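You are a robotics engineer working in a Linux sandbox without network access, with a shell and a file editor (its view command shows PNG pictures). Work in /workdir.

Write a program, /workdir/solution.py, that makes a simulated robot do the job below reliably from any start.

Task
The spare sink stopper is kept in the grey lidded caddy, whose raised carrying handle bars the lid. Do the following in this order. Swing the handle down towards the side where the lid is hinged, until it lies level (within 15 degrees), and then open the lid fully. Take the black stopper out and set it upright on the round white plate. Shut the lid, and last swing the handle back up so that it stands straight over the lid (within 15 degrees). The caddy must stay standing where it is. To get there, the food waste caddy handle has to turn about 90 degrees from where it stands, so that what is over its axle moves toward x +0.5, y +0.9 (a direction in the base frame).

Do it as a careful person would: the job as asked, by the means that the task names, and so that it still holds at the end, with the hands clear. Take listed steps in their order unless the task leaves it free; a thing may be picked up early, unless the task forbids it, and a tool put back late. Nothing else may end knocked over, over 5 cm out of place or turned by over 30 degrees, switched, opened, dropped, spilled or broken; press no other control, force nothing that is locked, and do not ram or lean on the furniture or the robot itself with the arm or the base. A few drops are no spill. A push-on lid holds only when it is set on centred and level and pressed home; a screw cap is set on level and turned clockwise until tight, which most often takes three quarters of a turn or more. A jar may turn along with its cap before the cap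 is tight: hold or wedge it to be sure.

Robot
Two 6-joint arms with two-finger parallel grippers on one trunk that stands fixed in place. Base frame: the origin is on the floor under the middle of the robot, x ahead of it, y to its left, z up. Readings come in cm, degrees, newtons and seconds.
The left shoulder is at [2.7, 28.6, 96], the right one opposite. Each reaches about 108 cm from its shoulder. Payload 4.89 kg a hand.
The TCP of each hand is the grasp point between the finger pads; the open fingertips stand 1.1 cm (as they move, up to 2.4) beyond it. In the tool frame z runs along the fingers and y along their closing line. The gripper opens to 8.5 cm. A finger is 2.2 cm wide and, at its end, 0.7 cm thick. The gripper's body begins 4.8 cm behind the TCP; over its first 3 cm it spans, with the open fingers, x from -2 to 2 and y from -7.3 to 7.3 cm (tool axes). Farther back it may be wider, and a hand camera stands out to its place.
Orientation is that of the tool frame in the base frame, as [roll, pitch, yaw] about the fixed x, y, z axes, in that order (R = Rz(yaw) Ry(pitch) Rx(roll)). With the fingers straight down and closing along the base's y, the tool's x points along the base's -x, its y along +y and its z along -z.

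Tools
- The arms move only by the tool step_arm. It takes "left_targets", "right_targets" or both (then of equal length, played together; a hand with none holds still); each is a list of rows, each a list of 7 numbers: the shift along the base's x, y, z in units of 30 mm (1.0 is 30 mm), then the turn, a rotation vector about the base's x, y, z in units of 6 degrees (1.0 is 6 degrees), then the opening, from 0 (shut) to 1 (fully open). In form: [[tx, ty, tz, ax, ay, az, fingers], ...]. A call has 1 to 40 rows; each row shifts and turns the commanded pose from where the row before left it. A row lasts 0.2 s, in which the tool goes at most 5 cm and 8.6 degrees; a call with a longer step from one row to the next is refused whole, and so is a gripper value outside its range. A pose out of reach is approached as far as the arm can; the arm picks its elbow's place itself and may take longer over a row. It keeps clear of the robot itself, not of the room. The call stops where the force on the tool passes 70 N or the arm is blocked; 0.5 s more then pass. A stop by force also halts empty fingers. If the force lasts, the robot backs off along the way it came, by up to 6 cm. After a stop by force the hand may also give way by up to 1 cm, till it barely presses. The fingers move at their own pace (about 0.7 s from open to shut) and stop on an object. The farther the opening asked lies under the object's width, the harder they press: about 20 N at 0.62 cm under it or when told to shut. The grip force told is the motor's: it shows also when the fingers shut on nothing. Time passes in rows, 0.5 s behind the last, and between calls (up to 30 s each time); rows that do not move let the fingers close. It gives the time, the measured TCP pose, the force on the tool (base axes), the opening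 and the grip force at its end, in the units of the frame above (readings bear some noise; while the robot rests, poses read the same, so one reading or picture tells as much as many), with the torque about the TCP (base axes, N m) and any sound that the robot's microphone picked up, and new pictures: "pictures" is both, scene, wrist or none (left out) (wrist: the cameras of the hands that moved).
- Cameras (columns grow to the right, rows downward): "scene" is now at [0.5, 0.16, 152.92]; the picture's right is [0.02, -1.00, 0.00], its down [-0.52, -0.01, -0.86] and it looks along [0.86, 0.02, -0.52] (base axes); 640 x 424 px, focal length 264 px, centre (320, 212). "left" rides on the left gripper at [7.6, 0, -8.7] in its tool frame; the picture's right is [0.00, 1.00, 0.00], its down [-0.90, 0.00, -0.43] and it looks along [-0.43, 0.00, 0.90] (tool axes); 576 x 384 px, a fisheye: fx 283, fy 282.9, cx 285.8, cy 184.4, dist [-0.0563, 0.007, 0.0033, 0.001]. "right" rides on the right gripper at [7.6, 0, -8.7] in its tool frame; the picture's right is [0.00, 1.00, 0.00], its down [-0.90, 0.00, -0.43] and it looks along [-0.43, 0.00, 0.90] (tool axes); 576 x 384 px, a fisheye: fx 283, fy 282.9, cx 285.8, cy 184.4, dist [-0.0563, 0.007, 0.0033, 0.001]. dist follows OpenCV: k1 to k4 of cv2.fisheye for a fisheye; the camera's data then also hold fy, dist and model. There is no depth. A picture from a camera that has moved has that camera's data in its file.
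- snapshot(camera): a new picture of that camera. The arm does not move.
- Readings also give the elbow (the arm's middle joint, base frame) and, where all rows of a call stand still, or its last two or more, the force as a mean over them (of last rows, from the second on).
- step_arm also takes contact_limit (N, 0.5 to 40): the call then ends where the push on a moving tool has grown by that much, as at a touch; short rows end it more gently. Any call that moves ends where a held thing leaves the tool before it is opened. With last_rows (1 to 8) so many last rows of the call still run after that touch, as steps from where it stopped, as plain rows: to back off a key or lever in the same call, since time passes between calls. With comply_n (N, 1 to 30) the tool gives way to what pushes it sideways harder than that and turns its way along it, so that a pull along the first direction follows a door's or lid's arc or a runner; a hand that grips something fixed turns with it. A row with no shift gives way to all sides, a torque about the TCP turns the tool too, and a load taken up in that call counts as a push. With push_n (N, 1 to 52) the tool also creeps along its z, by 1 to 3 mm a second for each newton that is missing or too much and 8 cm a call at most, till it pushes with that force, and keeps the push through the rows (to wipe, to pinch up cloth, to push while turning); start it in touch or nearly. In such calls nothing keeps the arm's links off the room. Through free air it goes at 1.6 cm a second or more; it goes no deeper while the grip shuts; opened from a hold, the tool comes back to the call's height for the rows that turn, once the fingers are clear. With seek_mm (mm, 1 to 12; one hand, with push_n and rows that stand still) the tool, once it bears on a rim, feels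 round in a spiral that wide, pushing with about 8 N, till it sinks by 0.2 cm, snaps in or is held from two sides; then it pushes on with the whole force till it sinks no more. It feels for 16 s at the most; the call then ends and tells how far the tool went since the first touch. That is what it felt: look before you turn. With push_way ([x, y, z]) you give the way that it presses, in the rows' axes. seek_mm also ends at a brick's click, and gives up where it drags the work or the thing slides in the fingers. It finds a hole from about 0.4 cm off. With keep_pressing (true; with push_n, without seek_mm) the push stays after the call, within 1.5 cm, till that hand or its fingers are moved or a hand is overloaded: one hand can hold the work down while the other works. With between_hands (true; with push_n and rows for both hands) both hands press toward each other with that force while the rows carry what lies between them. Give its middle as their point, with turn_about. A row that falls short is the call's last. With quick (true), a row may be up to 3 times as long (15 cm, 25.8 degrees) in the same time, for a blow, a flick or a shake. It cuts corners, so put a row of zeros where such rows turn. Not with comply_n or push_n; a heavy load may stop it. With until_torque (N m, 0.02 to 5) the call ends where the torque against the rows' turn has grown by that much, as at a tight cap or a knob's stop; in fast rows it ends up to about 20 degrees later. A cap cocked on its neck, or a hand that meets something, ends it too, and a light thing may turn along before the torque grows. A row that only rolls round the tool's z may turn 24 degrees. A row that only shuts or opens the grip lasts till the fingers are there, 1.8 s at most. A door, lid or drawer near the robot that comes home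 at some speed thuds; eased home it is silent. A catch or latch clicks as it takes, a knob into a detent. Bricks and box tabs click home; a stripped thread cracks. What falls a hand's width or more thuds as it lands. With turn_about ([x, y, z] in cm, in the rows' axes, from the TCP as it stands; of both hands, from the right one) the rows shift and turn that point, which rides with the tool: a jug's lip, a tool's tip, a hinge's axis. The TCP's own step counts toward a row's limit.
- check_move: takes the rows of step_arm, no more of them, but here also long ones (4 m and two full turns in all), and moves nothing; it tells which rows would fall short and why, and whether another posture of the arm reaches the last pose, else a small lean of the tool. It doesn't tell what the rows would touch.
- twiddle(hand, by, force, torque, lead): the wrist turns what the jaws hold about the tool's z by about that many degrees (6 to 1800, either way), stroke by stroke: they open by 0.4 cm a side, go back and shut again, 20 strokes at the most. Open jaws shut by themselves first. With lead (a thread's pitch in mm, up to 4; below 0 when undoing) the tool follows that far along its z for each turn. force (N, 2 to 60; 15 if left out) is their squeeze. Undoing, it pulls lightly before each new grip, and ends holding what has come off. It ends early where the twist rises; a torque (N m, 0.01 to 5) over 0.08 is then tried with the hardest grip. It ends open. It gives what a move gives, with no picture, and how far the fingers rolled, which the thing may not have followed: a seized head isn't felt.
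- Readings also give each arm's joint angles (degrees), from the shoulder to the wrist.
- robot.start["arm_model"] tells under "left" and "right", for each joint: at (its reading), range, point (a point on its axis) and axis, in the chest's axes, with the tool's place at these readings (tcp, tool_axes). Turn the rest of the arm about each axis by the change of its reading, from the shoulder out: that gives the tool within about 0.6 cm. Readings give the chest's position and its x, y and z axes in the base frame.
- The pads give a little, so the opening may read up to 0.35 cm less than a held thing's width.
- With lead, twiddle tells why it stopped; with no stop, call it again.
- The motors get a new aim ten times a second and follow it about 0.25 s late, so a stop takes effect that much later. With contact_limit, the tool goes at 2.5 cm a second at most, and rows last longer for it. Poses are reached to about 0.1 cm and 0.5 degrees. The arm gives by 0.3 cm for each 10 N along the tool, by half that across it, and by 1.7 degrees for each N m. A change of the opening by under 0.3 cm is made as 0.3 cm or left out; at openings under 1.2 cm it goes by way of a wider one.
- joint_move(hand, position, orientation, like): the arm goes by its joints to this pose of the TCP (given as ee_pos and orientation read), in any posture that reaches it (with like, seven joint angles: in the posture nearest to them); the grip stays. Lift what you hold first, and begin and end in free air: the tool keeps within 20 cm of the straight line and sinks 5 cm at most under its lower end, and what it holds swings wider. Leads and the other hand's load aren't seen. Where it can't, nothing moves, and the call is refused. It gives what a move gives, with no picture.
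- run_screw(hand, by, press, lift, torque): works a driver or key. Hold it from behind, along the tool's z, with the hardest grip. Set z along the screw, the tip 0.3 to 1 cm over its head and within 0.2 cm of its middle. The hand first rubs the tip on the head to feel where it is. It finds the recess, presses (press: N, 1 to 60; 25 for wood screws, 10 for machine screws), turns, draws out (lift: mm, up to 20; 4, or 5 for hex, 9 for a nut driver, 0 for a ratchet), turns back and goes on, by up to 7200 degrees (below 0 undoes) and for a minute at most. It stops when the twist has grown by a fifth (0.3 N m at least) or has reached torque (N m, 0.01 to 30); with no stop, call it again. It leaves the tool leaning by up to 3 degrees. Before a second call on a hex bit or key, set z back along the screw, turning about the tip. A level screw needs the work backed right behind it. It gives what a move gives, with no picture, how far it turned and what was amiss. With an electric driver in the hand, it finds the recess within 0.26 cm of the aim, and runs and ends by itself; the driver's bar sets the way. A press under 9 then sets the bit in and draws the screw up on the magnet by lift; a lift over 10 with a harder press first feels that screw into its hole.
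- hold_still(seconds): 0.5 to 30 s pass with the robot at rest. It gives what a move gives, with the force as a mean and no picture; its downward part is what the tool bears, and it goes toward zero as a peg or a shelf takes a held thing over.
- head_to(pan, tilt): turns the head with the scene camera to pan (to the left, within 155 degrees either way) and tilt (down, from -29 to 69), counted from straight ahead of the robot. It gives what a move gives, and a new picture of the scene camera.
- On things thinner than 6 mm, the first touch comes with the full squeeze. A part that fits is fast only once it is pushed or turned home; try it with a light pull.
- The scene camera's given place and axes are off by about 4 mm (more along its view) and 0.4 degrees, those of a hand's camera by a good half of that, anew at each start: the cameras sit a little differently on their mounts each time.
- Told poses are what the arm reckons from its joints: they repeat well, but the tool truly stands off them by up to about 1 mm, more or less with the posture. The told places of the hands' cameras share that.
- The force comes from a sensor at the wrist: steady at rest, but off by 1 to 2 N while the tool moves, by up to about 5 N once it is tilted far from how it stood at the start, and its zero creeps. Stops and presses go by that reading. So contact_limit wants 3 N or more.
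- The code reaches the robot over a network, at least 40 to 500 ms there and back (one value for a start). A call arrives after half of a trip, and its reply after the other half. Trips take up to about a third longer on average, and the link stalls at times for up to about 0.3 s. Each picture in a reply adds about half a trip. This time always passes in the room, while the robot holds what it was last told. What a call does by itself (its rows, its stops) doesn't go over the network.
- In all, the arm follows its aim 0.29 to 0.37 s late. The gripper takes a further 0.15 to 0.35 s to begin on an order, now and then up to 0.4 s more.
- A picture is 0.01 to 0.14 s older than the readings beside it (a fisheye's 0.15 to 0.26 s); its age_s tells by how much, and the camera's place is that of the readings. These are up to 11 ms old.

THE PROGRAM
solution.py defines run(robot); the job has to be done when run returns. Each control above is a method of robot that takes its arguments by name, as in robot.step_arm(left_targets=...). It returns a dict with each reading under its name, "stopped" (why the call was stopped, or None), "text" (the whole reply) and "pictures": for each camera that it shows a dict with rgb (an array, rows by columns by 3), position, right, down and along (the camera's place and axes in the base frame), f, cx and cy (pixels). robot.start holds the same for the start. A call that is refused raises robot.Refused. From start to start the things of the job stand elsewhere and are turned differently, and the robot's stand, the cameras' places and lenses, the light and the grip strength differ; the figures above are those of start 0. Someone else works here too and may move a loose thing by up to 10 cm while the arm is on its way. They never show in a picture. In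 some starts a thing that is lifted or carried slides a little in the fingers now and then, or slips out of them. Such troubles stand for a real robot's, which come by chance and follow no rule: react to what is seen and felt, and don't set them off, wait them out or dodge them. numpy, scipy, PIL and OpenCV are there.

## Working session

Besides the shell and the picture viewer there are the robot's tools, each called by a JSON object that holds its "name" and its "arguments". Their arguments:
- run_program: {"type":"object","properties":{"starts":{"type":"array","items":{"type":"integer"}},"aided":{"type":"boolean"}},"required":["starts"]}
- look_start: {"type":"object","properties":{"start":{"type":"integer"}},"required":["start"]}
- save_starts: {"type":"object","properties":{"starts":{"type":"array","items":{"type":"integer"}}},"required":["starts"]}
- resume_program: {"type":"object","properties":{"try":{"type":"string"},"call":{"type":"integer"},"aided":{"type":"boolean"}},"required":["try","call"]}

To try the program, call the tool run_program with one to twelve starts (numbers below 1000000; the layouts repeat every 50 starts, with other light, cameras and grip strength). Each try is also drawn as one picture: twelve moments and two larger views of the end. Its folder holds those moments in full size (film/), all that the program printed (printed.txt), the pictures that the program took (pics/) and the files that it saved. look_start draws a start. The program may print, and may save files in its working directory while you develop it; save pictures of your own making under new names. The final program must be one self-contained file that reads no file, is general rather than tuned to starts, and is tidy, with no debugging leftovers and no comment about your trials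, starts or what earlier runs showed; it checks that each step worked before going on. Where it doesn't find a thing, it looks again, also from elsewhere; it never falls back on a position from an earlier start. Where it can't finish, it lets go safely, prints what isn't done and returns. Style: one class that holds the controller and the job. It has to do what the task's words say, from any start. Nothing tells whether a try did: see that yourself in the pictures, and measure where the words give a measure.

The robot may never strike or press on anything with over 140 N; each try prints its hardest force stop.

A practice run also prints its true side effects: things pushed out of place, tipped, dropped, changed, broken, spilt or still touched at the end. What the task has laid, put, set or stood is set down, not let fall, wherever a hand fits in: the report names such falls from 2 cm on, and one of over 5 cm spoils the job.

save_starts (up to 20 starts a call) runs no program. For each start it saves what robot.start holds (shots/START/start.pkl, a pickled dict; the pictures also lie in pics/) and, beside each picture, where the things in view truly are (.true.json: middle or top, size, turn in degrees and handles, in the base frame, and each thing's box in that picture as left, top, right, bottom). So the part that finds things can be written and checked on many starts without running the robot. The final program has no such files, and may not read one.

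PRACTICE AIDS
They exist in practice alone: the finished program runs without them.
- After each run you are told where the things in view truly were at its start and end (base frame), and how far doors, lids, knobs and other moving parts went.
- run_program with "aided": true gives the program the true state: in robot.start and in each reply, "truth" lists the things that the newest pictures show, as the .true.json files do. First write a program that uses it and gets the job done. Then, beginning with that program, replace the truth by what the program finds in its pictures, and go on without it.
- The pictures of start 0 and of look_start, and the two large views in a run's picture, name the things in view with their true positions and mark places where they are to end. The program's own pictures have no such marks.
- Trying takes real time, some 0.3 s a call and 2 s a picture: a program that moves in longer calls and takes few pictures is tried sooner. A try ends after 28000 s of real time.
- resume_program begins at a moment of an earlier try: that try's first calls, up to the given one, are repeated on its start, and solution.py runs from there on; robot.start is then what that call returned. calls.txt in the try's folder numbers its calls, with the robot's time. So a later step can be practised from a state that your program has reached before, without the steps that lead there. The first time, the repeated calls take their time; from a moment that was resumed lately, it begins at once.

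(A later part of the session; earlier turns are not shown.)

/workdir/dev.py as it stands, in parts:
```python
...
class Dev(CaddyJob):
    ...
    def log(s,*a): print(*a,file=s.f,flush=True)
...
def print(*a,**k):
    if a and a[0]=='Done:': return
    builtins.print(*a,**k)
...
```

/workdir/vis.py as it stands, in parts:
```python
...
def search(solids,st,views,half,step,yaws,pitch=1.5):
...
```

```bash
cd /workdir && cat runs/015_start57/printed.txt; grep -n "right\|stopper\|round\|attitude" runs/015_start57/log.txt | cut -c1-230
```

```text
fault 
Setback: the stopper slipped out of the fingers
Setback: the stopper slipped out of the fingers
Setback: the stopper slipped out of the fingers
3:  round plate_score [ 45.4 -27.8  93.4] 0.85 [44.9, -27.7, 92.5] -158.0 0
4:#1 t=9.3 right n=12 p=[46.8, -21.23, 129.97] F=[1.3, -1.7, -2.3] w=8.51/0.0 q=[-11, -18, 0, 91, 79, 52, -81]  
38:#35 t=79.9 right n=12 p=[56.2, 10.09, 117.39] F=[2.4, -0.8, 0.0] w=4.05/0.1 q=[38, 25, 0, 59, 96, 99, -76]  
39:  round stopper_score [57.4  10.32 92.46] 0.72 [57.0, 10.0, 92.8] -90.0 0
40:  stopper True namespace(place=array([57.4 , 10.32, 92.46]), fin=np.int64(90))
41:  attitude [-70.   6.   4.] 1.12
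42:#37 t=82.3 right n=5 p=[56.99, 10.35, 109.61] F=[0.9, 0.0, 0.4] w=3.04/0.0 q=[38, 28, 0, 63, 99, 97, -73]  
43:  round stopper_score [57.3  10.32 92.46] 0.72 [57.0, 10.0, 92.8] -90.0 0
44:  stopper True namespace(place=array([57.3 , 10.32, 92.46]), fin=np.int64(90))
45:  attitude [-70.   2.   0.] 1.07
46:#39 t=84.5 right n=4 p=[57.31, 10.38, 104.56] F=[0.8, -0.5, 0.9] w=3.04/0.1 q=[36, 33, 0, 61, 94, 92, -75]  
47:  round stopper_score [57.2  10.32 92.46] 0.8 [57.0, 10.0, 92.8] -90.0 0
48:  stopper True namespace(place=array([57.2 , 10.32, 92.46]), fin=np.int64(90))
49:#41 t=87.7 right n=3 p=[57.14, 10.46, 98.55] F=[1.0, -0.4, 0.2] w=3.04/0.1 q=[36, 34, 0, 68, 102, 92, -74]  
50:#42 t=91.0 right n=14 p=[57.22, 10.45, 95.18] F=[1.2, -0.1, -0.1] w=3.04/0.3 q=[36, 36, 0, 70, 105, 92, -74] STOP stopped in row 14 (right hand): the force on the tool changed by as much as was asked; the commanded pose now lie
51:#43 t=93.7 right n=5 p=[57.24, 10.38, 95.29] F=[1.9, 0.6, 2.3] w=0.39/37.3 q=[36, 36, 0, 70, 106, 92, -74]  
52:#44 t=95.2 right n=12 p=[57.14, 10.41, 104.12] F=[0.1, 0.0, -0.3] w=0.0/31.8 q=[36, 33, 0, 61, 94, 92, -74] STOP stopped in row 5 (right hand): the held thing left the tool; the commanded pose is now the measured one 
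53:#45 t=97.5 right n=5 p=[57.15, 10.39, 104.1] F=[0.2, -0.8, -0.3] w=2.48/0.1 q=[36, 33, 0, 61, 94, 92, -74]  
54:#46 t=99.7 right n=7 p=[56.62, 10.06, 117.55] F=[1.1, -0.4, -0.4] w=2.48/0.0 q=[36, 24, 0, 61, 98, 92, -74]  
56:#48 t=102.3 right n=2 p=[56.3, 10.12, 117.49] F=[1.6, -0.9, -0.2] w=4.0/0.0 q=[38, 25, 0, 59, 96, 98, -77]  
57:  round stopper_score [57.6  10.72 92.46] 0.73 [57.2, 10.4, 92.8] -67.0 0
58:  stopper True namespace(place=array([57.6 , 10.72, 92.46]), fin=np.int64(114))
59:  attitude [-70.   2.   4.] 1.12
60:#50 t=105.1 right n=6 p=[57.16, 10.59, 109.55] F=[1.6, -0.9, 0.4] w=2.99/0.1 q=[36, 28, 0, 65, 101, 93, -74]  
61:  round stopper_score [57.5  10.82 92.46] 0.7 [57.2, 10.4, 92.8] -67.0 0
62:  stopper True namespace(place=array([57.5 , 10.82, 92.46]), fin=np.int64(114))
63:  attitude [-75.   0.   0.] 0.98
64:#52 t=107.4 right n=5 p=[57.55, 10.77, 104.5] F=[0.2, 0.0, 0.4] w=2.99/0.1 q=[35, 34, 0, 60, 94, 90, -70]  
65:  round stopper_score [57.5  10.82 92.46] 0.8 [57.2, 10.4, 92.8] -67.0 0
66:  stopper True namespace(place=array([57.5 , 10.82, 92.46]), fin=np.int64(114))
67:#54 t=110.7 right n=2 p=[57.51, 10.82, 98.62] F=[0.5, -0.1, 0.4] w=2.99/0.1 q=[35, 35, 0, 67, 102, 90, -70]  
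68:#55 t=114.1 right n=14 p=[57.56, 10.83, 95.15] F=[0.5, 0.4, 0.7] w=2.99/0.1 q=[35, 36, 0, 70, 106, 90, -70] STOP stopped in row 14 (right hand): the force on the tool changed by as much as was asked; the commanded pose now lies
69:#56 t=116.4 right n=5 p=[57.55, 10.86, 95.26] F=[1.6, 0.0, 2.6] w=0.39/37.2 q=[35, 36, 0, 70, 106, 90, -70]  
70:#57 t=117.9 right n=12 p=[57.46, 10.86, 104.18] F=[0.6, 0.1, -0.2] w=0.0/32.4 q=[35, 33, 0, 61, 95, 90, -70] STOP stopped in row 5 (right hand): the held thing left the tool; the commanded pose is now the measured one 
71:#58 t=120.2 right n=5 p=[57.47, 10.86, 104.17] F=[0.8, -0.2, -0.1] w=2.48/0.0 q=[35, 34, 0, 61, 95, 90, -70]  
72:#59 t=122.3 right n=7 p=[56.99, 10.53, 117.43] F=[1.4, -0.5, -1.0] w=2.48/0.1 q=[35, 24, 0, 60, 99, 90, -70]  
74:#61 t=124.8 right n=2 p=[56.32, 10.05, 117.51] F=[1.3, -0.7, 0.0] w=4.0/0.0 q=[38, 25, 0, 59, 96, 98, -77]  
75:  round stopper_score [58.5  11.22 92.46] 0.77 [58.1, 10.9, 92.8] -74.0 0
76:  stopper True namespace(place=array([58.5 , 11.22, 92.46]), fin=np.int64(108))
77:  attitude [-60.   2.  12.] 1.18
78:#63 t=127.6 right n=7 p=[57.88, 10.92, 109.45] F=[2.0, -1.0, -0.3] w=2.99/0.1 q=[36, 25, 0, 73, 114, 93, -84]  
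79:  round stopper_score [58.5  11.22 92.46] 0.73 [58.1, 10.9, 92.8] -74.0 0
80:  stopper True namespace(place=array([58.5 , 11.22, 92.46]), fin=np.int64(108))
81:  attitude [-60.   2.  12.] 1.18
82:#65 t=129.8 right n=4 p=[57.98, 11.11, 104.45] F=[1.4, -0.5, -0.2] w=2.99/0.1 q=[36, 28, 0, 72, 112, 93, -84]  
83:  round stopper_score [58.2  11.32 92.46] 0.78 [58.1, 10.9, 92.8] -74.0 0
84:  stopper True namespace(place=array([58.2 , 11.32, 92.46]), fin=np.int64(108))
85:#67 t=133.1 right n=2 p=[57.67, 11.04, 98.54] F=[1.0, 0.1, -0.1] w=2.99/0.2 q=[36, 30, 0, 79, 120, 93, -84]  
86:#68 t=136.3 right n=14 p=[57.76, 11.17, 95.47] F=[1.4, -1.2, 1.0] w=2.99/0.1 q=[36, 32, 0, 81, 125, 93, -85] STOP stopped in row 13 (right hand): the force on the tool changed by as much as was asked; the commanded pose now lie
87:#69 t=138.4 right n=5 p=[57.69, 11.12, 95.67] F=[-0.2, -1.6, 3.8] w=0.44/37.1 q=[36, 32, 0, 81, 124, 93, -84]  
88:#70 t=139.8 right n=12 p=[57.72, 11.18, 103.06] F=[1.7, -0.4, -0.7] w=0.0/32.9 q=[36, 28, 0, 75, 115, 93, -84] STOP stopped in row 5 (right hand): the held thing left the tool; the commanded pose is now the measured one 
89:#71 t=141.9 right n=5 p=[57.71, 11.18, 103.05] F=[1.7, -0.1, -0.5] w=2.48/0.0 q=[36, 28, 0, 74, 115, 93, -84]  
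90:#72 t=144.2 right n=8 p=[57.31, 10.85, 117.38] F=[1.6, -1.4, -1.4] w=2.48/0.0 q=[36, 19, 0, 72, 117, 93, -84]  
92:#74 t=146.5 right n=3 p=[56.3, 10.1, 117.44] F=[1.8, -0.7, 0.1] w=4.0/0.0 q=[38, 25, 0, 59, 96, 99, -77]  
93:  round stopper_score [58.3  11.82 92.46] 0.69 [58.0, 11.5, 92.8] -60.0 0
94:  stopper True namespace(place=array([58.3 , 11.82, 92.46]), fin=np.int64(120))
95:  attitude [-65.   0.  12.] 1.1
96:#76 t=149.4 right n=7 p=[57.63, 11.46, 109.44] F=[1.6, -0.4, -0.7] w=2.99/0.1 q=[36, 25, 0, 72, 114, 92, -79]  
97:  round stopper_score [58.3  11.92 92.46] 0.71 [58.0, 11.5, 92.8] -60.0 0
98:  stopper True namespace(place=array([58.3 , 11.92, 92.46]), fin=np.int64(123))
99:  attitude [-30.   8.  12.] 1.22
100:#78 t=152.9 right n=9 p=[57.84, 11.63, 104.5] F=[1.3, -0.8, -0.9] w=2.99/0.0 q=[36, 27, 0, 75, 117, 92, -115]  
101:  round stopper_score [58.   11.82 92.46] 0.76 [58.0, 11.5, 92.8] -60.0 0
102:  stopper True namespace(place=array([58.  , 11.82, 92.46]), fin=np.int64(123))
103:#80 t=156.2 right n=3 p=[57.46, 11.58, 98.47] F=[1.4, -0.7, -0.1] w=2.99/0.0 q=[37, 29, 0, 81, 124, 92, -115]  
104:#81 t=159.3 right n=14 p=[57.49, 11.57, 95.6] F=[2.3, -1.1, 0.6] w=2.99/0.0 q=[37, 31, 0, 83, 128, 92, -115] STOP stopped in row 13 (right hand): the force on the tool changed by as much as was asked; the commanded pose now li
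105:#82 t=161.6 right n=5 p=[57.47, 11.5, 95.72] F=[0.8, -2.6, 3.3] w=0.44/37.0 q=[37, 31, 0, 83, 128, 93, -115]  
106:#83 t=164.7 right n=12 p=[57.02, 11.27, 117.11] F=[2.7, -1.7, -1.5] w=0.44/37.0 q=[37, 18, 0, 75, 122, 92, -114]  
107:  attitude [-65.   8.   0.] 20.26
108:#84 t=170.1 right n=24 p=[45.25, -27.47, 104.6] F=[1.2, 0.6, -0.6] w=0.39/37.8 q=[6, -12, 0, 116, 107, 98, -109]  
109:  round plate_score [ 45.   -27.2   93.56] 0.61 [44.9, -27.7, 92.5] -158.0 0
110:#86 t=171.4 right n=2 p=[44.85, -26.87, 100.54] F=[0.9, 0.0, 0.2] w=0.39/37.0 q=[7, -10, 0, 120, 113, 98, -108]  
111:#87 t=172.9 right n=1 p=[44.88, -26.9, 98.51] F=[1.2, 0.1, -0.5] w=0.39/37.0 q=[7, -9, 0, 123, 116, 98, -108]  
112:#88 t=175.5 right n=14 p=[44.86, -26.87, 96.19] F=[0.6, -0.2, 0.6] w=0.39/36.4 q=[7, -7, 0, 125, 120, 98, -108] STOP stopped in row 10 (right hand): the force on the tool changed by as much as was asked; the commanded pose now
113:#89 t=177.8 right n=5 p=[44.86, -26.87, 96.19] F=[0.5, -0.3, 0.2] w=2.48/0.0 q=[7, -7, 0, 125, 120, 98, -108]  
114:#90 t=180.1 right n=8 p=[44.64, -26.88, 109.54] F=[0.8, -0.5, 0.6] w=2.48/0.1 q=[7, -16, 0, 113, 104, 98, -108]  
115:#91 t=181.6 right n=1 p=[44.64, -26.88, 109.45] F=[1.1, -0.1, 0.4] w=8.51/0.0 q=[7, -16, 0, 113, 105, 98, -108]  
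116:  round plate_score [ 45.   -27.4   93.56] 0.51 [44.9, -27.7, 92.5] -158.0 0
117:  round stopper_score [ 46.   -27.1   92.46] 0.98 [45.6, -27.4, 93.1] -65.0 0
118:  stopper True namespace(place=array([ 46.  , -27.1 ,  92.46]), fin=np.int64(114))
119:#94 t=183.6 right n=4 p=[44.28, -26.92, 117.51] F=[2.5, 0.1, -0.2] w=8.51/0.0 q=[8, -21, 0, 108, 103, 99, -107]  
120:#95 t=186.2 right n=10 p=[45.73, -21.32, 130.1] F=[2.7, -2.3, -3.6] w=8.51/0.1 q=[-12, -20, 0, 92, 78, 52, -80]  
```

```bash
cd /workdir && for s in 015_start50 015_start6 014_start6; do echo == $s; cat runs/$s/printed.txt; grep -n "right\|stopper\|round\|attitude" runs/$s/log.txt | cut -c1-200 | sed -n 3,45p; done
```

```text
== 015_start50
fault 
Setback: the stopper slipped out of the fingers
38:#35 t=81.0 right n=12 p=[66.21, 10.2, 117.52] F=[0.5, -0.9, -0.4] w=4.04/0.0 q=[34, 38, 0, 39, 89, 98, -81]  
39:  round stopper_score [67.38 10.31 92.51] 0.66 [67.0, 10.0, 92.8] -90.0 0
40:  stopper True namespace(place=array([67.38, 10.31, 92.51]), fin=np.int64(90))
41:  attitude [-70.   2.   0.] 1.02
42:#37 t=83.6 right n=6 p=[67.13, 10.25, 109.65] F=[0.3, 0.0, -0.3] w=3.04/0.0 q=[32, 42, 0, 39, 86, 92, -79]  
43:  round stopper_score [67.38 10.11 92.51] 0.64 [67.0, 10.0, 92.8] -90.0 0
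44:  stopper True namespace(place=array([67.38, 10.11, 92.51]), fin=np.int64(93))
45:  attitude [-75.   4.   0.] 1.05
46:#39 t=85.7 right n=4 p=[67.4, 10.28, 104.57] F=[-0.2, 0.1, -0.2] w=3.04/0.1 q=[32, 47, 0, 36, 83, 94, -73]  
47:  round stopper_score [67.18 10.41 92.51] 0.78 [67.0, 10.0, 92.8] -90.0 0
48:  stopper True namespace(place=array([67.18, 10.41, 92.51]), fin=np.int64(90))
49:#41 t=89.0 right n=2 p=[67.17, 10.54, 98.63] F=[0.3, -1.1, 0.0] w=3.04/0.1 q=[32, 47, 0, 46, 92, 94, -73]  
50:#42 t=92.2 right n=14 p=[67.12, 10.57, 95.16] F=[0.5, -0.7, 1.2] w=3.04/0.1 q=[32, 48, 0, 49, 96, 94, -73] STOP stopped in row 14 (right hand): the force on the tool changed by as much as was asked
51:#43 t=94.4 right n=5 p=[67.15, 10.59, 95.27] F=[2.3, 0.1, 2.1] w=0.4/31.7 q=[32, 48, 0, 49, 96, 94, -73]  
52:#44 t=96.1 right n=12 p=[67.1, 10.61, 105.81] F=[-0.1, -0.6, -0.9] w=0.0/25.7 q=[32, 46, 0, 37, 84, 94, -73] STOP stopped in row 6 (right hand): the held thing left the tool; the commanded pose is 
53:#45 t=98.5 right n=5 p=[67.1, 10.6, 105.83] F=[0.0, -0.1, -1.1] w=2.48/0.0 q=[32, 46, 0, 37, 84, 94, -73]  
54:#46 t=100.4 right n=6 p=[66.6, 10.31, 117.55] F=[0.1, -0.8, 0.0] w=2.48/0.2 q=[32, 38, 0, 38, 89, 94, -73]  
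56:#48 t=102.5 right n=2 p=[66.31, 10.08, 117.53] F=[0.0, -0.9, -0.6] w=4.0/0.0 q=[34, 37, 0, 40, 90, 98, -81]  
57:  round stopper_score [67.48 10.21 92.51] 0.68 [67.2, 10.0, 92.8] -75.0 0
58:  stopper True namespace(place=array([67.48, 10.21, 92.51]), fin=np.int64(105))
59:  attitude [-70.   6.   4.] 1.16
60:#50 t=104.8 right n=5 p=[67.07, 10.33, 109.59] F=[0.5, -0.5, 0.2] w=3.0/0.0 q=[33, 41, 0, 43, 92, 97, -77]  
61:  round stopper_score [67.48 10.21 92.51] 0.68 [67.2, 10.0, 92.8] -75.0 0
62:  stopper True namespace(place=array([67.48, 10.21, 92.51]), fin=np.int64(105))
63:  attitude [-70.   6.   4.] 1.16
64:#52 t=107.0 right n=4 p=[67.2, 10.38, 104.52] F=[0.2, -0.6, -0.7] w=3.0/0.1 q=[33, 44, 0, 44, 91, 96, -77]  
65:  round stopper_score [67.38 10.41 92.51] 0.74 [67.2, 10.0, 92.8] -75.0 0
66:  stopper True namespace(place=array([67.38, 10.41, 92.51]), fin=np.int64(105))
67:#54 t=110.3 right n=2 p=[67.12, 10.56, 98.63] F=[0.5, -1.0, 0.2] w=3.0/0.0 q=[33, 45, 0, 51, 98, 97, -77]  
68:#55 t=113.5 right n=14 p=[67.11, 10.56, 95.32] F=[0.2, -0.6, 1.1] w=3.0/0.1 q=[33, 45, 0, 55, 103, 97, -77] STOP stopped in row 13 (right hand): the force on the tool changed by as much as was aske
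69:#56 t=115.9 right n=5 p=[67.08, 10.55, 95.36] F=[-0.6, -0.7, 2.2] w=0.44/31.4 q=[33, 45, 0, 55, 103, 97, -77]  
70:#57 t=119.0 right n=12 p=[66.66, 10.28, 117.51] F=[0.5, -1.0, -1.4] w=0.4/31.2 q=[33, 35, 0, 45, 96, 97, -77]  
71:  attitude [-65.   6.   0.] 17.17
72:#58 t=124.0 right n=21 p=[55.4, -23.91, 104.64] F=[0.0, -0.4, -0.2] w=0.4/31.0 q=[8, 4, 0, 101, 107, 96, -107]  
73:  round plate_score [ 55.   -23.2   93.61] 0.56 [55.4, -23.8, 92.5] 172.0 0
74:#60 t=125.2 right n=2 p=[54.87, -23.0, 100.53] F=[0.5, 0.0, -1.3] w=0.4/31.6 q=[9, 5, 0, 106, 112, 96, -106]  
75:#61 t=126.8 right n=1 p=[54.9, -23.0, 98.64] F=[-0.6, -0.5, -0.6] w=0.4/31.5 q=[9, 6, 0, 107, 115, 96, -106]  
76:#62 t=129.4 right n=14 p=[54.93, -22.99, 96.15] F=[-0.4, -0.1, 0.1] w=0.4/31.1 q=[9, 8, 0, 110, 119, 96, -106] STOP stopped in row 11 (right hand): the force on the tool changed by as much as was a
77:#63 t=131.8 right n=5 p=[54.93, -23.0, 96.16] F=[-0.4, -0.5, -0.2] w=2.48/0.0 q=[9, 8, 0, 110, 119, 96, -106]  
78:#64 t=134.1 right n=8 p=[54.73, -22.99, 109.63] F=[-0.5, -0.8, -0.8] w=2.48/0.0 q=[9, 0, 0, 99, 106, 96, -106]  
79:#65 t=135.8 right n=1 p=[54.61, -22.94, 109.51] F=[0.5, -0.7, 0.0] w=8.53/0.1 q=[10, 0, 0, 100, 106, 98, -104]  
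80:  round plate_score [ 55.4  -23.4   93.61] 0.44 [55.4, -23.8, 92.5] 172.0 0
81:  round stopper_score [ 55.8  -23.1   92.51] 0.96 [55.5, -23.3, 93.1] -64.0 0
== 015_start6
fault drop_inner
#46 ['heard: thud']
Setback: the stopper slipped out of the fingers
#64 ['heard: thud']
Setback: the stopper slipped out of the fingers
Setback: the stopper is not seen lying upright anywhere
Setback: the stopper is not seen lying upright anywhere
Setback: the stopper is not seen lying upright anywhere
Giving up, as it did not work in 5 tries. Not done: set the stopper on the plate; shut the lid; swing the handle up
38:#35 t=82.1 right n=12 p=[56.62, 15.09, 117.42] F=[-0.1, 0.3, -0.5] w=4.05/0.1 q=[41, 32, 0, 48, 91, 98, -74]  
39:  round stopper_score [57.31 15.01 92.42] 0.61 [57.0, 15.0, 92.8] -90.0 0
40:  stopper True namespace(place=array([57.31, 15.01, 92.42]), fin=np.int64(90))
41:  attitude [-70.   4.   0.] 1.21
42:#37 t=84.5 right n=5 p=[57.08, 15.03, 109.52] F=[-0.5, -0.1, -0.4] w=3.04/0.0 q=[39, 36, 0, 51, 90, 94, -71]  
43:  round stopper_score [57.41 14.91 92.42] 0.62 [57.0, 15.0, 92.8] -90.0 0
44:  stopper True namespace(place=array([57.41, 14.91, 92.42]), fin=np.int64(93))
45:  attitude [-70.   4.   0.] 1.17
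46:#39 t=86.8 right n=4 p=[57.37, 15.05, 104.47] F=[-0.1, 0.0, -0.2] w=3.04/0.0 q=[39, 40, 0, 50, 88, 94, -71]  
47:  round stopper_score [57.31 15.01 92.42] 0.69 [57.0, 15.0, 92.8] -90.0 0
48:  stopper True namespace(place=array([57.31, 15.01, 92.42]), fin=np.int64(93))
49:#41 t=90.2 right n=2 p=[57.22, 15.19, 98.48] F=[-0.4, 0.1, 0.0] w=3.04/0.1 q=[39, 40, 0, 58, 97, 94, -71]  
50:#42 t=93.6 right n=14 p=[57.24, 15.19, 95.13] F=[0.0, -0.4, 0.5] w=3.04/0.1 q=[39, 41, 0, 61, 101, 94, -70] STOP stopped in row 14 (right hand): the force on the tool changed by as much as was aske
51:#43 t=96.4 right n=5 p=[57.21, 15.18, 95.24] F=[-1.5, -0.7, 2.5] w=0.43/17.6 q=[39, 41, 0, 61, 101, 94, -70]  
52:#44 t=99.5 right n=12 p=[56.86, 14.86, 117.3] F=[-0.6, 0.7, -1.4] w=0.43/17.9 q=[39, 31, 0, 50, 93, 94, -71]  
53:  attitude [-65.   4.   0.] 30.26
55:#45 t=100.9 right n=3 p=[55.31, 10.98, 117.4] F=[-0.1, 0.9, -0.7] w=0.43/18.0 q=[38, 24, 0, 60, 97, 94, -72]  
56:#46 t=102.8 right n=4 p=[55.3, 10.98, 117.42] F=[-0.3, 0.9, -0.7] w=1.68/0.0 q=[38, 24, 0, 60, 97, 94, -72]  ['heard: thud']
57:#47 t=104.8 right n=4 p=[55.3, 10.98, 117.42] F=[-0.6, 0.8, -0.6] w=0.0/17.0 q=[38, 24, 0, 60, 97, 94, -72]  
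58:#48 t=110.5 right n=25 p=[39.87, -30.5, 104.41] F=[0.2, 1.2, 0.4] w=0.0/17.0 q=[-1, -22, 0, 122, 103, 93, -116]  
59:#49 t=112.7 right n=5 p=[39.87, -30.49, 104.42] F=[0.3, 1.0, 0.4] w=2.48/0.0 q=[-1, -22, 0, 122, 103, 94, -116]  
60:#50 t=114.9 right n=7 p=[39.2, -30.41, 117.42] F=[-0.3, 0.6, -1.1] w=2.48/0.1 q=[0, -31, 0, 113, 98, 95, -115]  
62:#52 t=117.4 right n=1 p=[39.28, -30.29, 117.39] F=[0.4, 0.5, -1.0] w=4.0/0.0 q=[3, -30, 0, 114, 100, 99, -112]  
63:  round stopper_score [ 27.95 -37.94  94.02] 0.23 [55.0, 13.1, 92.8] -44.0 0
64:  stopper False namespace(place=array([ 39.95, -30.64, 102.02]), fin=np.int64(93))
65:#54 t=122.7 right n=17 p=[56.58, 15.06, 117.43] F=[-0.5, 0.2, -0.5] w=4.0/0.1 q=[41, 32, 0, 48, 92, 99, -74]  
66:  round stopper_score [55.21 13.11 92.42] 0.45 [55.0, 13.1, 92.8] -44.0 0
67:  stopper True namespace(place=array([55.21, 13.11, 92.42]), fin=np.int64(138))
68:  attitude [-55.  10. -12.] 1.25
69:#56 t=126.1 right n=8 p=[55.23, 13.65, 109.44] F=[0.3, -0.1, -0.2] w=3.0/0.0 q=[41, 42, 0, 37, 72, 98, -82]  
70:  round stopper_score [55.11 13.31 92.42] 0.46 [55.0, 13.1, 92.8] -44.0 0
71:  stopper True namespace(place=array([55.11, 13.31, 92.42]), fin=np.int64(135))
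72:  attitude [-55.   8. -12.] 1.21
73:#58 t=128.5 right n=4 p=[55.32, 13.84, 104.44] F=[0.3, 0.0, -0.2] w=3.0/0.0 q=[40, 45, 0, 38, 71, 97, -83]  
74:  round stopper_score [55.21 13.31 92.42] 0.53 [55.0, 13.1, 92.8] -44.0 0
75:  stopper True namespace(place=array([55.21, 13.31, 92.42]), fin=np.int64(132))
76:#60 t=131.8 right n=3 p=[55.45, 13.88, 98.47] F=[0.5, -0.3, 0.1] w=3.0/0.1 q=[40, 46, 0, 47, 79, 97, -83]  
77:#61 t=135.1 right n=14 p=[55.52, 13.91, 95.54] F=[-0.1, -0.2, 0.6] w=3.0/0.0 q=[40, 46, 0, 50, 84, 97, -83] STOP stopped in row 13 (right hand): the force on the tool changed by as much as was aske
78:#62 t=137.2 right n=5 p=[55.58, 13.95, 95.64] F=[2.0, 1.2, 2.2] w=0.48/18.4 q=[40, 46, 0, 51, 84, 97, -83]  
79:#63 t=140.6 right n=13 p=[55.06, 13.58, 117.35] F=[0.2, 0.4, -1.1] w=0.48/17.7 q=[40, 37, 0, 37, 74, 97, -83]  
80:  attitude [-65.   8.   0.] 29.87
81:#64 t=144.0 right n=26 p=[46.07, -11.32, 114.81] F=[0.1, 0.6, -0.5] w=0.0/16.9 q=[26, -6, 0, 98, 104, 98, -89] STOP stopped in row 15 (right hand): the held thing left the tool; the commanded pose 
82:#65 t=146.1 right n=5 p=[46.06, -11.33, 114.81] F=[-0.2, 0.6, -0.7] w=2.48/0.1 q=[26, -6, 0, 98, 104, 98, -89]  
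== 014_start6
fault plate+
Setback: the stopper slipped out of the fingers
#41 ['heard: thud']
Setback: the stopper is no longer seen
Setback: the stopper is not seen lying upright anywhere
35:#31 t=82.4 right n=12 p=[56.62, 15.08, 117.44] F=[-0.4, 0.4, -0.8] w=4.05/0.1 q=[41, 32, 0, 48, 92, 98, -74]  
36:  round stopper_score [57.4  15.24 92.38] 0.62 [57.0, 15.0, 92.8] -90.0 0
37:  stopper True namespace(place=array([57.4 , 15.24, 92.38]), fin=np.int64(90))
38:  attitude [-70.   2.   0.] 1.11
39:#33 t=85.5 right n=6 p=[57.28, 15.23, 109.43] F=[-0.2, -0.2, 0.0] w=3.04/0.0 q=[39, 36, 0, 51, 91, 92, -71]  
40:  round stopper_score [57.4  14.94 92.38] 0.64 [57.0, 15.0, 92.8] -90.0 0
41:  stopper True namespace(place=array([57.4 , 14.94, 92.38]), fin=np.int64(93))
42:  attitude [-70.   4.   0.] 1.18
43:#35 t=87.8 right n=4 p=[57.2, 15.08, 104.48] F=[-0.2, -0.2, -0.2] w=3.04/0.0 q=[39, 40, 0, 50, 88, 94, -71]  
44:  round stopper_score [57.3  15.04 92.38] 0.69 [57.0, 15.0, 92.8] -90.0 0
45:  stopper True namespace(place=array([57.3 , 15.04, 92.38]), fin=np.int64(90))
46:#37 t=91.4 right n=3 p=[57.27, 15.16, 98.49] F=[-0.3, 0.2, -0.2] w=3.04/0.1 q=[39, 40, 0, 58, 97, 93, -70]  
47:#38 t=94.8 right n=14 p=[57.27, 15.15, 95.16] F=[-0.2, 0.2, 0.5] w=3.04/0.0 q=[39, 42, 0, 61, 101, 94, -71] STOP stopped in row 14 (right hand): the force on the tool changed by as much as was aske
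48:#39 t=97.3 right n=5 p=[57.35, 15.19, 95.28] F=[1.8, 1.1, 2.1] w=0.43/18.4 q=[39, 42, 0, 60, 101, 94, -71]  
49:#40 t=100.5 right n=12 p=[56.93, 14.84, 117.29] F=[-0.7, 0.7, -1.0] w=0.13/5.8 q=[39, 31, 0, 50, 93, 94, -71]  
50:#41 t=102.8 right n=5 p=[56.92, 14.84, 117.37] F=[-0.8, 0.4, -1.0] w=2.48/0.0 q=[39, 31, 0, 50, 93, 94, -71]  ['heard: thud']
52:#43 t=105.3 right n=1 p=[56.55, 15.05, 117.45] F=[-0.2, 0.4, -1.0] w=4.0/0.1 q=[41, 31, 0, 49, 93, 98, -74]  
53:  round stopper_score [54.   14.84 92.38] 0.44 [53.8, 14.7, 92.8] -65.0 0
54:  stopper True namespace(place=array([54.  , 14.84, 92.38]), fin=np.int64(111))
55:  attitude [-70.   4. -12.] 1.24
56:#45 t=109.0 right n=8 p=[54.34, 15.0, 109.43] F=[0.1, 0.2, -0.1] w=3.0/0.0 q=[39, 42, 0, 38, 72, 89, -70]  
57:  round stopper_score [53.8  14.84 92.38] 0.42 [53.8, 14.7, 92.8] -65.0 0
58:  stopper False namespace(place=array([54.  , 14.84, 92.38]), fin=np.int64(111))
59:#47 t=111.1 right n=5 p=[54.03, 14.8, 117.44] F=[-0.2, -0.3, -1.1] w=3.0/0.0 q=[39, 36, 0, 38, 75, 90, -71]  
61:#49 t=113.4 right n=3 p=[56.58, 15.08, 117.48] F=[-0.9, 0.9, -1.3] w=4.0/0.1 q=[41, 32, 0, 48, 92, 98, -74]  
62:  round stopper_score [54.   14.84 92.38] 0.42 [53.8, 14.7, 92.8] -65.0 0
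63:  stopper False namespace(place=array([54.  , 14.84, 92.38]), fin=np.int64(111))
64:#51 t=116.5 right n=7 p=[51.44, -4.32, 117.33] F=[0.0, 1.4, -0.6] w=4.0/0.1 q=[30, 5, 0, 85, 104, 99, -85]  
65:  round stopper_score [59.6   7.87 93.98] 0.22 [53.8, 14.7, 92.8] -65.0 0
66:  stopper False namespace(place=array([54.  , 14.84, 92.38]), fin=np.int64(111))
67:#53 t=120.3 right n=7 p=[46.26, -23.6, 117.37] F=[0.1, 1.0, -0.9] w=4.0/0.0 q=[12, -17, 0, 105, 105, 99, -103]  
68:  round stopper_score [ 64.   -40.5   92.38] 0.21 [53.8, 14.7, 92.8] -65.0 0
69:  stopper False namespace(place=array([54.  , 14.84, 92.38]), fin=np.int64(111))
71:#56 t=125.7 right n=14 p=[56.65, 15.13, 117.3] F=[-0.3, 0.4, -0.4] w=4.0/0.0 q=[41, 32, 0, 48, 91, 98, -74]  
72:  round stopper_score [54.   14.84 92.38] 0.43 [53.8, 14.7, 92.8] -65.0 0
73:  stopper True namespace(place=array([54.  , 14.84, 92.38]), fin=np.int64(114))
74:  attitude [-70.   4. -12.] 1.24
75:#58 t=129.2 right n=7 p=[54.25, 14.94, 109.56] F=[-0.1, -0.4, 0.5] w=3.0/0.0 q=[39, 41, 0, 39, 73, 90, -71]  
76:  round stopper_score [53.8  14.84 92.38] 0.43 [53.8, 14.7, 92.8] -65.0 0
77:  stopper True namespace(place=array([53.8 , 14.84, 92.38]), fin=np.int64(114))
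78:  attitude [-65.   0. -12.] 1.34
79:#60 t=132.0 right n=4 p=[54.22, 15.11, 104.45] F=[-0.2, -0.7, 0.4] w=3.0/0.0 q=[39, 44, 0, 41, 73, 87, -77]  
80:  round stopper_score [53.9  14.94 92.38] 0.51 [53.8, 14.7, 92.8] -65.0 0
```

```bash
cd /workdir && grep -l "left the tool" runs/*/log.txt | while read f; do echo $f $(grep -c "left the tool" $f); done; ls runs/*/log.txt | wc -l; grep -h "left the tool" runs/*/log.txt | cut -c1-170
```

```text
runs/011_start12/log.txt 1
runs/013_start25/log.txt 1
runs/015_start50/log.txt 1
runs/015_start57/log.txt 3
runs/015_start6/log.txt 1
82
#65 t=163.0 right n=2 p=[51.11, -23.5, 98.39] F=[-0.7, -0.1, 0.8] w=0.0/21.0 q=[9, 2, 0, 113, 116, 96, -106] STOP stopped in row 2 (right hand): the held thing left the t
#58 t=145.4 right n=4 p=[66.27, -15.72, 104.12] F=[0.2, 0.5, -0.7] w=0.0/25.0 q=[10, 21, 0, 79, 101, 86, -90] STOP stopped in row 4 (right hand): the held thing left the 
#44 t=96.1 right n=12 p=[67.1, 10.61, 105.81] F=[-0.1, -0.6, -0.9] w=0.0/25.7 q=[32, 46, 0, 37, 84, 94, -73] STOP stopped in row 6 (right hand): the held thing left the t
#44 t=95.2 right n=12 p=[57.14, 10.41, 104.12] F=[0.1, 0.0, -0.3] w=0.0/31.8 q=[36, 33, 0, 61, 94, 92, -74] STOP stopped in row 5 (right hand): the held thing left the to
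#57 t=117.9 right n=12 p=[57.46, 10.86, 104.18] F=[0.6, 0.1, -0.2] w=0.0/32.4 q=[35, 33, 0, 61, 95, 90, -70] STOP stopped in row 5 (right hand): the held thing left the t
#70 t=139.8 right n=12 p=[57.72, 11.18, 103.06] F=[1.7, -0.4, -0.7] w=0.0/32.9 q=[36, 28, 0, 75, 115, 93, -84] STOP stopped in row 5 (right hand): the held thing left the
#64 t=144.0 right n=26 p=[46.07, -11.32, 114.81] F=[0.1, 0.6, -0.5] w=0.0/16.9 q=[26, -6, 0, 98, 104, 98, -89] STOP stopped in row 15 (right hand): the held thing left th
```

```bash
cd /workdir && cat > t20.py <<'E'
import glob,re
rows=[]
for f in sorted(glob.glob('runs/*/log.txt')):
    L=open(f).read().split('\n')
    att=None
    for i,l in enumerate(L):
        if 'attitude' in l: att=l.strip()
        m=re.search(r'right n=5 p=\[(.*?)\] F=\[(.*?)\] w=([\d.]+)/([\d.]+)',l)
        if m and 0.2<float(m[3])<1 and float(m[4])>10:
            nxt=[x for x in L[i+1:i+4] if x.startswith('#')][0]
            m2=re.search(r'n=(\d+) p=\[(.*?)\] F=\[(.*?)\] w=([\d.]+)/([\d.]+)',nxt)
            rows.append((float(m[4]),f[5:-8],m[1].split(', ')[2],m[2],m[3],m2[4],m2[5],'LEFT' if 'left the' in nxt else '',att))
for r in sorted(rows): print(*r)
E
python t20.py
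```

```text
13.6 015_start54 95.28 -0.6, 0.2, 3.5 0.45 0.45 13.5  attitude [-70.   4.   0.] 1.14
17.4 012_start14 95.27 -2.0, -1.0, 2.7 0.44 0.44 17.7  attitude [-70.   4.   0.] 1.25
17.6 015_start6 95.24 -1.5, -0.7, 2.5 0.43 0.43 17.9  attitude [-70.   4.   0.] 1.17
17.8 011_start6 95.27 -2.7, -0.7, 2.7 0.43 0.43 18.1  attitude [-70.   6.   0.] 1.19
18.1 009_start14 95.29 -2.6, -0.3, 2.3 0.44 0.44 17.7  attitude [-75.   6.   0.] 1.12
18.1 014_start6 95.59 2.0, 0.7, 3.3 0.48 0.43 17.9  attitude [-65.   0. -12.] 1.34
18.1 014_start6 99.96 0.4, 0.3, -0.6 0.43 0.43 18.1  attitude [-65.   0.   0.] 30.65
18.4 010_start31 95.32 -1.8, 0.1, 1.7 0.45 0.45 18.5  attitude [-70.   4.   0.] 1.11
18.4 014_start6 95.28 1.8, 1.1, 2.1 0.43 0.13 5.8  attitude [-70.   4.   0.] 1.18
18.4 015_start6 95.64 2.0, 1.2, 2.2 0.48 0.48 17.7  attitude [-55.   8. -12.] 1.21
18.5 013_start14 104.11 -0.8, 0.1, -1.2 0.44 0.44 17.8  attitude [-75.  -4.   4.] 1.24
18.5 013_start14 94.92 -2.0, -0.2, 1.8 0.48 0.44 18.5  attitude [-75.  -4.   4.] 1.24
18.5 013_start14 95.29 -2.4, -0.6, 2.5 0.44 0.44 17.7  attitude [-70.   4.   0.] 1.17
18.6 009_start10 95.24 -1.6, -1.1, 2.9 0.43 0.43 18.7  attitude [-70.   4.   0.] 1.07
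18.6 014_start10 95.22 -1.6, -1.4, 3.1 0.43 0.43 18.3  attitude [-70.   4.   0.] 1.08
18.7 009_start7 95.29 -1.6, -0.2, 3.2 0.43 0.43 18.6  attitude [-70.   4.   0.] 1.22
18.7 014_start10 95.24 0.3, 0.7, 1.9 0.49 0.43 19.2  attitude [ 0.  2. -4.] 1.22
18.9 011_start10 95.31 -0.6, -1.1, 1.5 0.49 0.43 19.0  attitude [-70.   6.   4.] 1.21
18.9 011_start7 95.25 0.2, -0.4, 3.8 0.43 0.43 18.7  attitude [-70.   4.   0.] 1.22
19.0 011_start10 117.28 0.9, -1.5, 0.2 0.43 1.68 0.0  attitude [-65.   6.   0.] 23.87
19.6 015_start52 95.27 2.5, 0.9, 2.4 0.44 0.44 19.6  attitude [-70.   4.   0.] 1.15
20.1 011_start11 104.35 -1.0, -0.1, -1.0 0.45 0.45 20.6  attitude [-65.   4.   0.] 16.74
20.7 011_start11 95.17 -2.7, 0.4, 3.1 0.45 0.45 20.3  attitude [-70.   4.   0.] 1.13
21.0 009_start11 95.11 -2.7, -0.4, 3.4 0.45 0.45 20.5  attitude [-70.   2.   0.] 1.2
21.0 013_start11 95.16 -2.7, -0.7, 2.5 0.45 0.45 20.7  attitude [-70.   4.   0.] 1.11
22.5 011_start12 104.38 -0.4, 0.0, 0.1 0.41 0.41 22.7  attitude [-65.   6.   0.] 21.37
22.5 015_start12 95.34 -2.4, -0.2, 3.6 0.43 0.41 22.6  attitude [-75.   8.   0.] 1.15
22.6 009_start12 95.28 -1.9, -0.3, 2.7 0.43 0.41 22.6  attitude [-70.   4.   0.] 1.2
22.6 011_start12 96.73 1.2, 0.9, 3.8 0.43 0.41 22.2  attitude [-60.   6.   0.] 11.98
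22.8 011_start12 95.27 1.1, 0.4, 2.3 0.43 0.41 22.3  attitude [-70.   4.   0.] 1.15
22.9 010_start26 95.28 -2.3, -0.8, 2.4 0.43 0.4 22.5  attitude [-70.   2.   0.] 1.09
23.0 011_start1 104.17 0.4, -0.2, -1.5 0.4 1.68 0.0  attitude [-75.  -4.   0.] 0.89
23.0 014_start12 95.34 -2.0, -0.8, 2.2 0.43 0.41 22.9  attitude [-75.   8.   0.] 1.1
23.5 014_start1 95.19 -1.3, -0.7, 2.4 0.45 0.4 23.6  attitude [-70.   4.   0.] 1.22
23.6 014_start1 104.05 0.5, 0.0, -0.3 0.4 1.68 0.0  attitude [-70.   4.   0.] 1.22
23.7 011_start1 95.21 -1.6, -0.4, 2.7 0.45 0.4 23.8  attitude [-75.  -4.   0.] 0.69
23.8 011_start1 95.21 0.8, 0.0, 1.3 0.45 0.4 23.0  attitude [-75.  -4.   0.] 0.89
23.9 009_start5 95.3 -0.1, -1.2, 3.2 0.45 0.38 24.5  attitude [-70.   4.   0.] 1.09
24.0 011_start5 95.28 1.9, 0.5, 3.4 0.45 0.38 25.0  attitude [-70.   4.   0.] 1.08
24.0 013_start5 95.22 -1.6, -1.7, 2.9 0.45 0.38 24.2  attitude [-70.   2.   0.] 1.12
24.0 014_start1 95.29 -0.8, -0.1, 0.3 0.45 0.45 23.5  attitude [-65.   4.   4.] 1.19
24.4 014_start20 95.32 1.5, 1.0, 2.3 0.4 0.4 23.9  attitude [-70.   2.   0.] 1.13
24.4 015_start20 95.33 2.1, 1.2, 2.9 0.4 0.4 24.6  attitude [-70.   2.   0.] 1.17
24.5 010_start20 95.34 2.0, 0.7, 2.0 0.4 0.4 24.3  attitude [-70.   2.   0.] 1.14
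24.5 012_start20 95.38 2.5, 0.9, 2.7 0.4 0.4 24.6  attitude [-70.   2.   0.] 1.15
24.8 011_start5 104.36 0.5, -0.4, 0.0 0.38 0.38 24.3  attitude [-65.   4.   0.] 23.72
24.8 013_start5 100.03 0.1, -0.7, -0.5 0.38 0.38 24.2  attitude [-65.   2.   0.] 23.11
26.0 008_start22 95.15 -0.9, -0.5, 0.7 0.44 0.41 25.3  attitude [-70.   2.   0.] 1.17
27.1 014_start25 96.84 -0.9, 0.1, 3.2 0.41 0.41 27.0  attitude [-80.  -4.   0.] 1.41
27.2 013_start25 96.86 -1.1, 0.3, 1.4 0.41 0.0 25.0 LEFT attitude [-80.  -4.   0.] 1.43
27.2 014_start25 95.36 1.0, 0.5, 0.8 0.41 0.41 27.4  attitude [-70.   4.   0.] 1.1
27.3 010_start25 95.36 2.0, 0.5, 2.4 0.41 0.41 27.1  attitude [-70.   4.   0.] 1.16
27.3 013_start25 95.31 -0.7, 0.0, 1.5 0.41 0.41 27.1  attitude [-70.   2.   0.] 1.14
27.3 014_start25 99.75 -0.4, 0.4, -0.3 0.41 0.41 27.5  attitude [-65.  -4.   0.] 9.38
27.6 013_start25 96.94 1.3, -0.3, 2.4 0.41 0.41 27.3  attitude [-85.  -4.   0.] 0.8
27.9 012_start25 95.35 2.0, 0.8, 2.5 0.41 0.41 27.2  attitude [-70.   4.   0.] 1.06
29.0 011_start9 95.2 -1.9, 0.3, 2.6 0.4 0.4 28.9  attitude [-70.   2.   0.] 1.06
29.0 015_start55 95.21 -1.9, -0.1, 2.4 0.41 0.41 29.0  attitude [-75.   4.   0.] 0.98
29.1 015_start9 95.21 -1.8, 0.0, 2.2 0.4 0.4 29.4  attitude [-70.   2.   0.] 0.99
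29.5 010_start29 95.17 -1.7, -0.6, 2.8 0.4 0.4 28.9  attitude [-70.   4.   0.] 1.18
29.7 014_start17 95.27 -1.6, 0.0, 2.5 0.4 0.4 29.7  attitude [-70.   4.   0.] 1.22
29.8 014_start17 96.29 0.6, 0.0, -0.4 0.4 0.4 30.7  attitude [-70.   6.   0.] 2.49
30.1 012_start17 95.23 0.1, -1.5, 3.2 0.4 0.4 30.0  attitude [-70.   4.   0.] 1.18
30.3 009_start17 95.25 0.8, 0.5, 2.0 0.4 0.4 30.2  attitude [-70.   4.   0.] 1.12
30.4 012_start17 96.65 0.8, 0.4, 1.0 0.44 0.44 30.7  attitude [-60.   0.   0.] 1.24
30.7 014_start17 104.36 1.0, -0.1, -0.6 0.4 0.4 30.0  attitude [-70.   6.   0.] 2.49
31.4 015_start50 95.36 -0.6, -0.7, 2.2 0.44 0.4 31.2  attitude [-70.   6.   4.] 1.16
31.7 015_start50 95.27 2.3, 0.1, 2.1 0.4 0.0 25.7 LEFT attitude [-75.   4.   0.] 1.05
31.8 011_start2 95.66 -2.1, -0.8, 5.0 0.44 0.44 32.1  attitude [-60.   4.  12.] 1.17
32.5 011_start2 95.4 -2.5, -0.5, 2.8 0.44 0.4 31.7  attitude [-70.   6.   4.] 1.16
33.6 015_start58 95.22 -1.7, -0.9, 3.3 0.39 0.39 33.4  attitude [-75.   4.   0.] 0.99
33.8 012_start21 117.22 0.4, 0.4, -0.8 0.4 1.68 0.1  attitude [-65.   2.   0.] 25.92
33.8 012_start4 95.29 -0.6, -0.1, 2.5 0.4 0.4 34.2  attitude [-70.   4.   0.] 1.24
33.8 013_start4 95.29 -1.5, -0.7, 1.9 0.4 0.4 34.6  attitude [-70.   4.   0.] 1.18
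33.9 015_start21 96.34 -0.8, -0.1, 1.1 0.4 0.4 33.7  attitude [-70.   6.   0.] 30.37
34.0 008_start4 95.29 1.4, 0.2, 2.6 0.4 0.4 34.6  attitude [-70.   4.   0.] 1.24
34.0 011_start4 95.29 -1.4, -0.2, 2.5 0.4 0.4 34.2  attitude [-70.   4.   0.] 1.16
34.0 012_start4 95.52 1.2, 0.3, 2.5 0.4 0.4 34.6  attitude [-65.   6.   0.] 26.02
34.1 013_start4 95.54 -1.8, -1.0, 1.9 0.4 0.4 34.6  attitude [-70.   6.   0.] 25.97
34.2 010_start21 95.24 1.6, 0.3, 3.0 0.4 0.4 34.0  attitude [-70.   2.   0.] 1.15
34.2 012_start19 95.26 -2.2, -1.6, 3.6 0.4 0.4 34.2  attitude [-70.   0.   0.] 1.1
34.3 012_start21 95.24 2.1, 0.6, 2.7 0.4 0.4 34.3  attitude [-70.   2.   0.] 1.16
34.5 010_start19 95.29 0.7, 0.7, 2.1 0.4 0.4 34.1  attitude [-70.   2.   0.] 1.08
34.6 012_start4 104.19 -0.5, 0.3, -1.5 0.4 0.4 33.9  attitude [-65.   6.   0.] 26.02
34.6 013_start4 104.24 -0.4, 0.1, -0.8 0.4 0.4 33.8  attitude [-70.   6.   0.] 25.97
34.7 015_start21 95.24 2.5, 0.4, 2.7 0.4 0.4 34.1  attitude [-70.   2.   0.] 1.14
36.1 010_start27 95.23 -1.2, -0.3, 2.2 0.4 0.4 36.1  attitude [-70.   4.   0.] 1.11
36.6 009_start8 95.28 -1.6, -0.3, 3.0 0.4 0.4 37.4  attitude [-70.   4.   0.] 1.14
36.7 012_start13 95.42 1.3, 0.4, 1.7 0.39 0.39 37.4  attitude [-75.  16.   0.] 0.88
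36.8 011_start8 95.28 -1.6, 0.0, 2.5 0.4 0.4 37.2  attitude [-70.   4.   0.] 1.1
36.9 011_start3 95.32 -1.3, 0.0, 2.5 0.4 0.4 37.3  attitude [-70.   4.   0.] 1.12
36.9 013_start3 95.34 -0.9, -0.2, 0.8 0.4 0.4 36.9  attitude [-70.   4.   0.] 1.14
37.0 014_start3 95.36 1.5, 0.3, 2.3 0.4 0.4 36.9  attitude [-75.   6.   0.] 1.09
37.0 015_start13 95.25 -1.4, -0.7, 2.6 0.39 0.39 36.8  attitude [-70.   2.   0.] 1.06
37.0 015_start57 95.72 0.8, -2.6, 3.3 0.44 0.44 37.0  attitude [-30.   8.  12.] 1.22
37.1 009_start13 95.32 -2.2, -0.3, 2.1 0.39 0.39 37.4  attitude [-75.   4.   0.] 1.04
37.1 015_start57 95.67 -0.2, -1.6, 3.8 0.44 0.0 32.9 LEFT attitude [-60.   2.  12.] 1.18
37.2 014_start3 96.52 0.7, 0.4, 1.5 0.4 0.4 36.8  attitude [-70.   6.   0.] 32.28
37.2 015_start57 95.26 1.6, 0.0, 2.6 0.39 0.0 32.4 LEFT attitude [-75.   0.   0.] 0.98
37.3 010_start23 95.26 -0.1, 0.5, 0.7 0.4 0.4 38.0  attitude [-70.   4.   0.] 1.1
37.3 012_start13 95.42 -1.8, -0.6, 2.8 0.45 0.39 37.3  attitude [-70.   6.   4.] 1.12
37.3 015_start57 95.29 1.9, 0.6, 2.3 0.39 0.0 31.8 LEFT attitude [-70.   2.   0.] 1.07
37.4 014_start3 99.95 0.0, 0.0, 0.0 0.4 0.4 37.0  attitude [-65.   6.   0.] 27.98
38.0 010_start24 95.25 1.5, 0.3, 2.1 0.41 0.41 37.7  attitude [-70.   2.   0.] 1.16
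38.0 012_start24 95.29 0.9, -0.6, 2.2 0.41 0.41 37.9  attitude [-75.   4.   0.] 1.07
38.1 012_start24 95.5 0.6, -0.1, 3.3 0.43 0.41 38.3  attitude [-70.  14.  -4.] 1.28
39.8 009_start15 95.3 2.0, 1.0, 2.2 0.4 0.4 40.0  attitude [-70.   4.   0.] 1.12
39.8 010_start16 95.31 -0.4, -0.7, 0.6 0.4 0.4 39.5  attitude [-70.   6.   0.] 1.22
40.0 009_start16 95.36 -0.8, -0.4, 1.8 0.4 0.4 39.8  attitude [-70.   6.   0.] 1.23
40.0 013_start15 95.3 -1.2, -0.7, 3.4 0.4 0.4 40.0  attitude [-70.   4.   0.] 1.16
40.0 013_start22 95.17 -1.7, -1.0, 2.3 0.41 0.41 40.4  attitude [-70.   2.   0.] 1.12
40.0 014_start28 95.19 0.9, 0.2, 3.1 0.39 0.39 40.0  attitude [-70.   2.   0.] 1.14
40.0 014_start28 95.53 -0.5, -1.8, 3.4 0.39 0.39 40.4  attitude [-40.   6.   0.] 11.64
40.1 010_start28 95.23 -1.4, -1.1, 2.7 0.39 0.39 40.4  attitude [-70.   4.   0.] 1.09
40.2 012_start15 95.32 -1.3, -0.5, 3.2 0.4 0.4 39.8  attitude [-70.   4.   0.] 1.07
40.2 013_start22 96.74 0.5, -2.2, 2.0 0.41 0.41 39.9  attitude [-45.  -4.   4.] 1.21
40.2 013_start28 95.22 1.6, 0.1, 2.0 0.39 0.39 39.8  attitude [-70.   2.   0.] 1.14
40.4 014_start28 103.99 0.2, -0.5, -0.8 0.39 0.39 39.9  attitude [-40.   6.   0.] 11.64
40.7 009_start18 95.31 1.8, 1.1, 2.7 0.39 0.39 40.8  attitude [-70.   4.   0.] 1.12
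40.8 014_start22 95.16 0.7, 0.8, 1.8 0.41 0.41 40.0  attitude [-70.   2.   0.] 1.07
41.1 012_start18 95.29 -0.9, -0.3, 3.6 0.39 0.39 40.7  attitude [-70.   4.   0.] 1.15
```

```bash
cd /workdir && ls runs/015_start57 runs/015_start57/film runs/015_start57/pics | head -80; sed -n 40,60p runs/015_start57/calls.txt | cut -c1-200; python - <<'E'
import json,glob
d=json.load(open(sorted(glob.glob('runs/015_start57/pics/*true.json'))[0])) if glob.glob('runs/015_start57/pics/*true.json') else None
print(d)
E
```

```text
runs/015_start57:
calls.txt
film
film.png
log.txt
pics
printed.txt
solution.py

runs/015_start57/film:
00_0s.png
01_23s.png
02_40s.png
03_52s.png
04_73s.png
05_94s.png
06_118s.png
07_142s.png
08_170s.png
09_196s.png
10_226s.png
11_243s.png

runs/015_start57/pics:
000_left.json
000_left.png
000_right.json
000_right.png
000_scene.json
000_scene.png
004_left.json
004_left.png
007_left.json
007_left.png
009_left.json
009_left.png
012_scene.json
012_scene.png
013_right.json
013_right.png
015_scene.json
015_scene.png
016_right.json
016_right.png
025_left.json
025_left.png
028_left.json
028_left.png
031_scene.json
031_scene.png
032_right.json
032_right.png
034_scene.json
034_scene.png
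035_right.json
035_right.png
042_left.json
042_left.png
046_right.json
046_right.png
048_right.json
048_right.png
050_right.json
050_right.png
062_right.json
062_right.png
065_right.json
065_right.png
067_right.json
067_right.png
079_right.json
079_right.png
081_right.json
081_right.png
083_right.json
083_right.png
094_right.json
094_right.png
097_right.json
097_right.png
40 84.5 s snapshot
41 87.7 s step_arm
42 91.0 s step_arm
43 93.7 s step_arm
44 95.2 s step_arm
45 97.5 s step_arm
46 99.7 s step_arm
47 100.6 s step_arm
48 102.3 s step_arm
49 102.4 s snapshot
50 105.1 s step_arm
51 105.2 s snapshot
52 107.4 s step_arm
53 107.5 s snapshot
54 110.7 s step_arm
55 114.1 s step_arm
56 116.4 s step_arm
57 117.9 s step_arm
58 120.2 s step_arm
59 122.3 s step_arm
60 123.2 s step_arm
None
```

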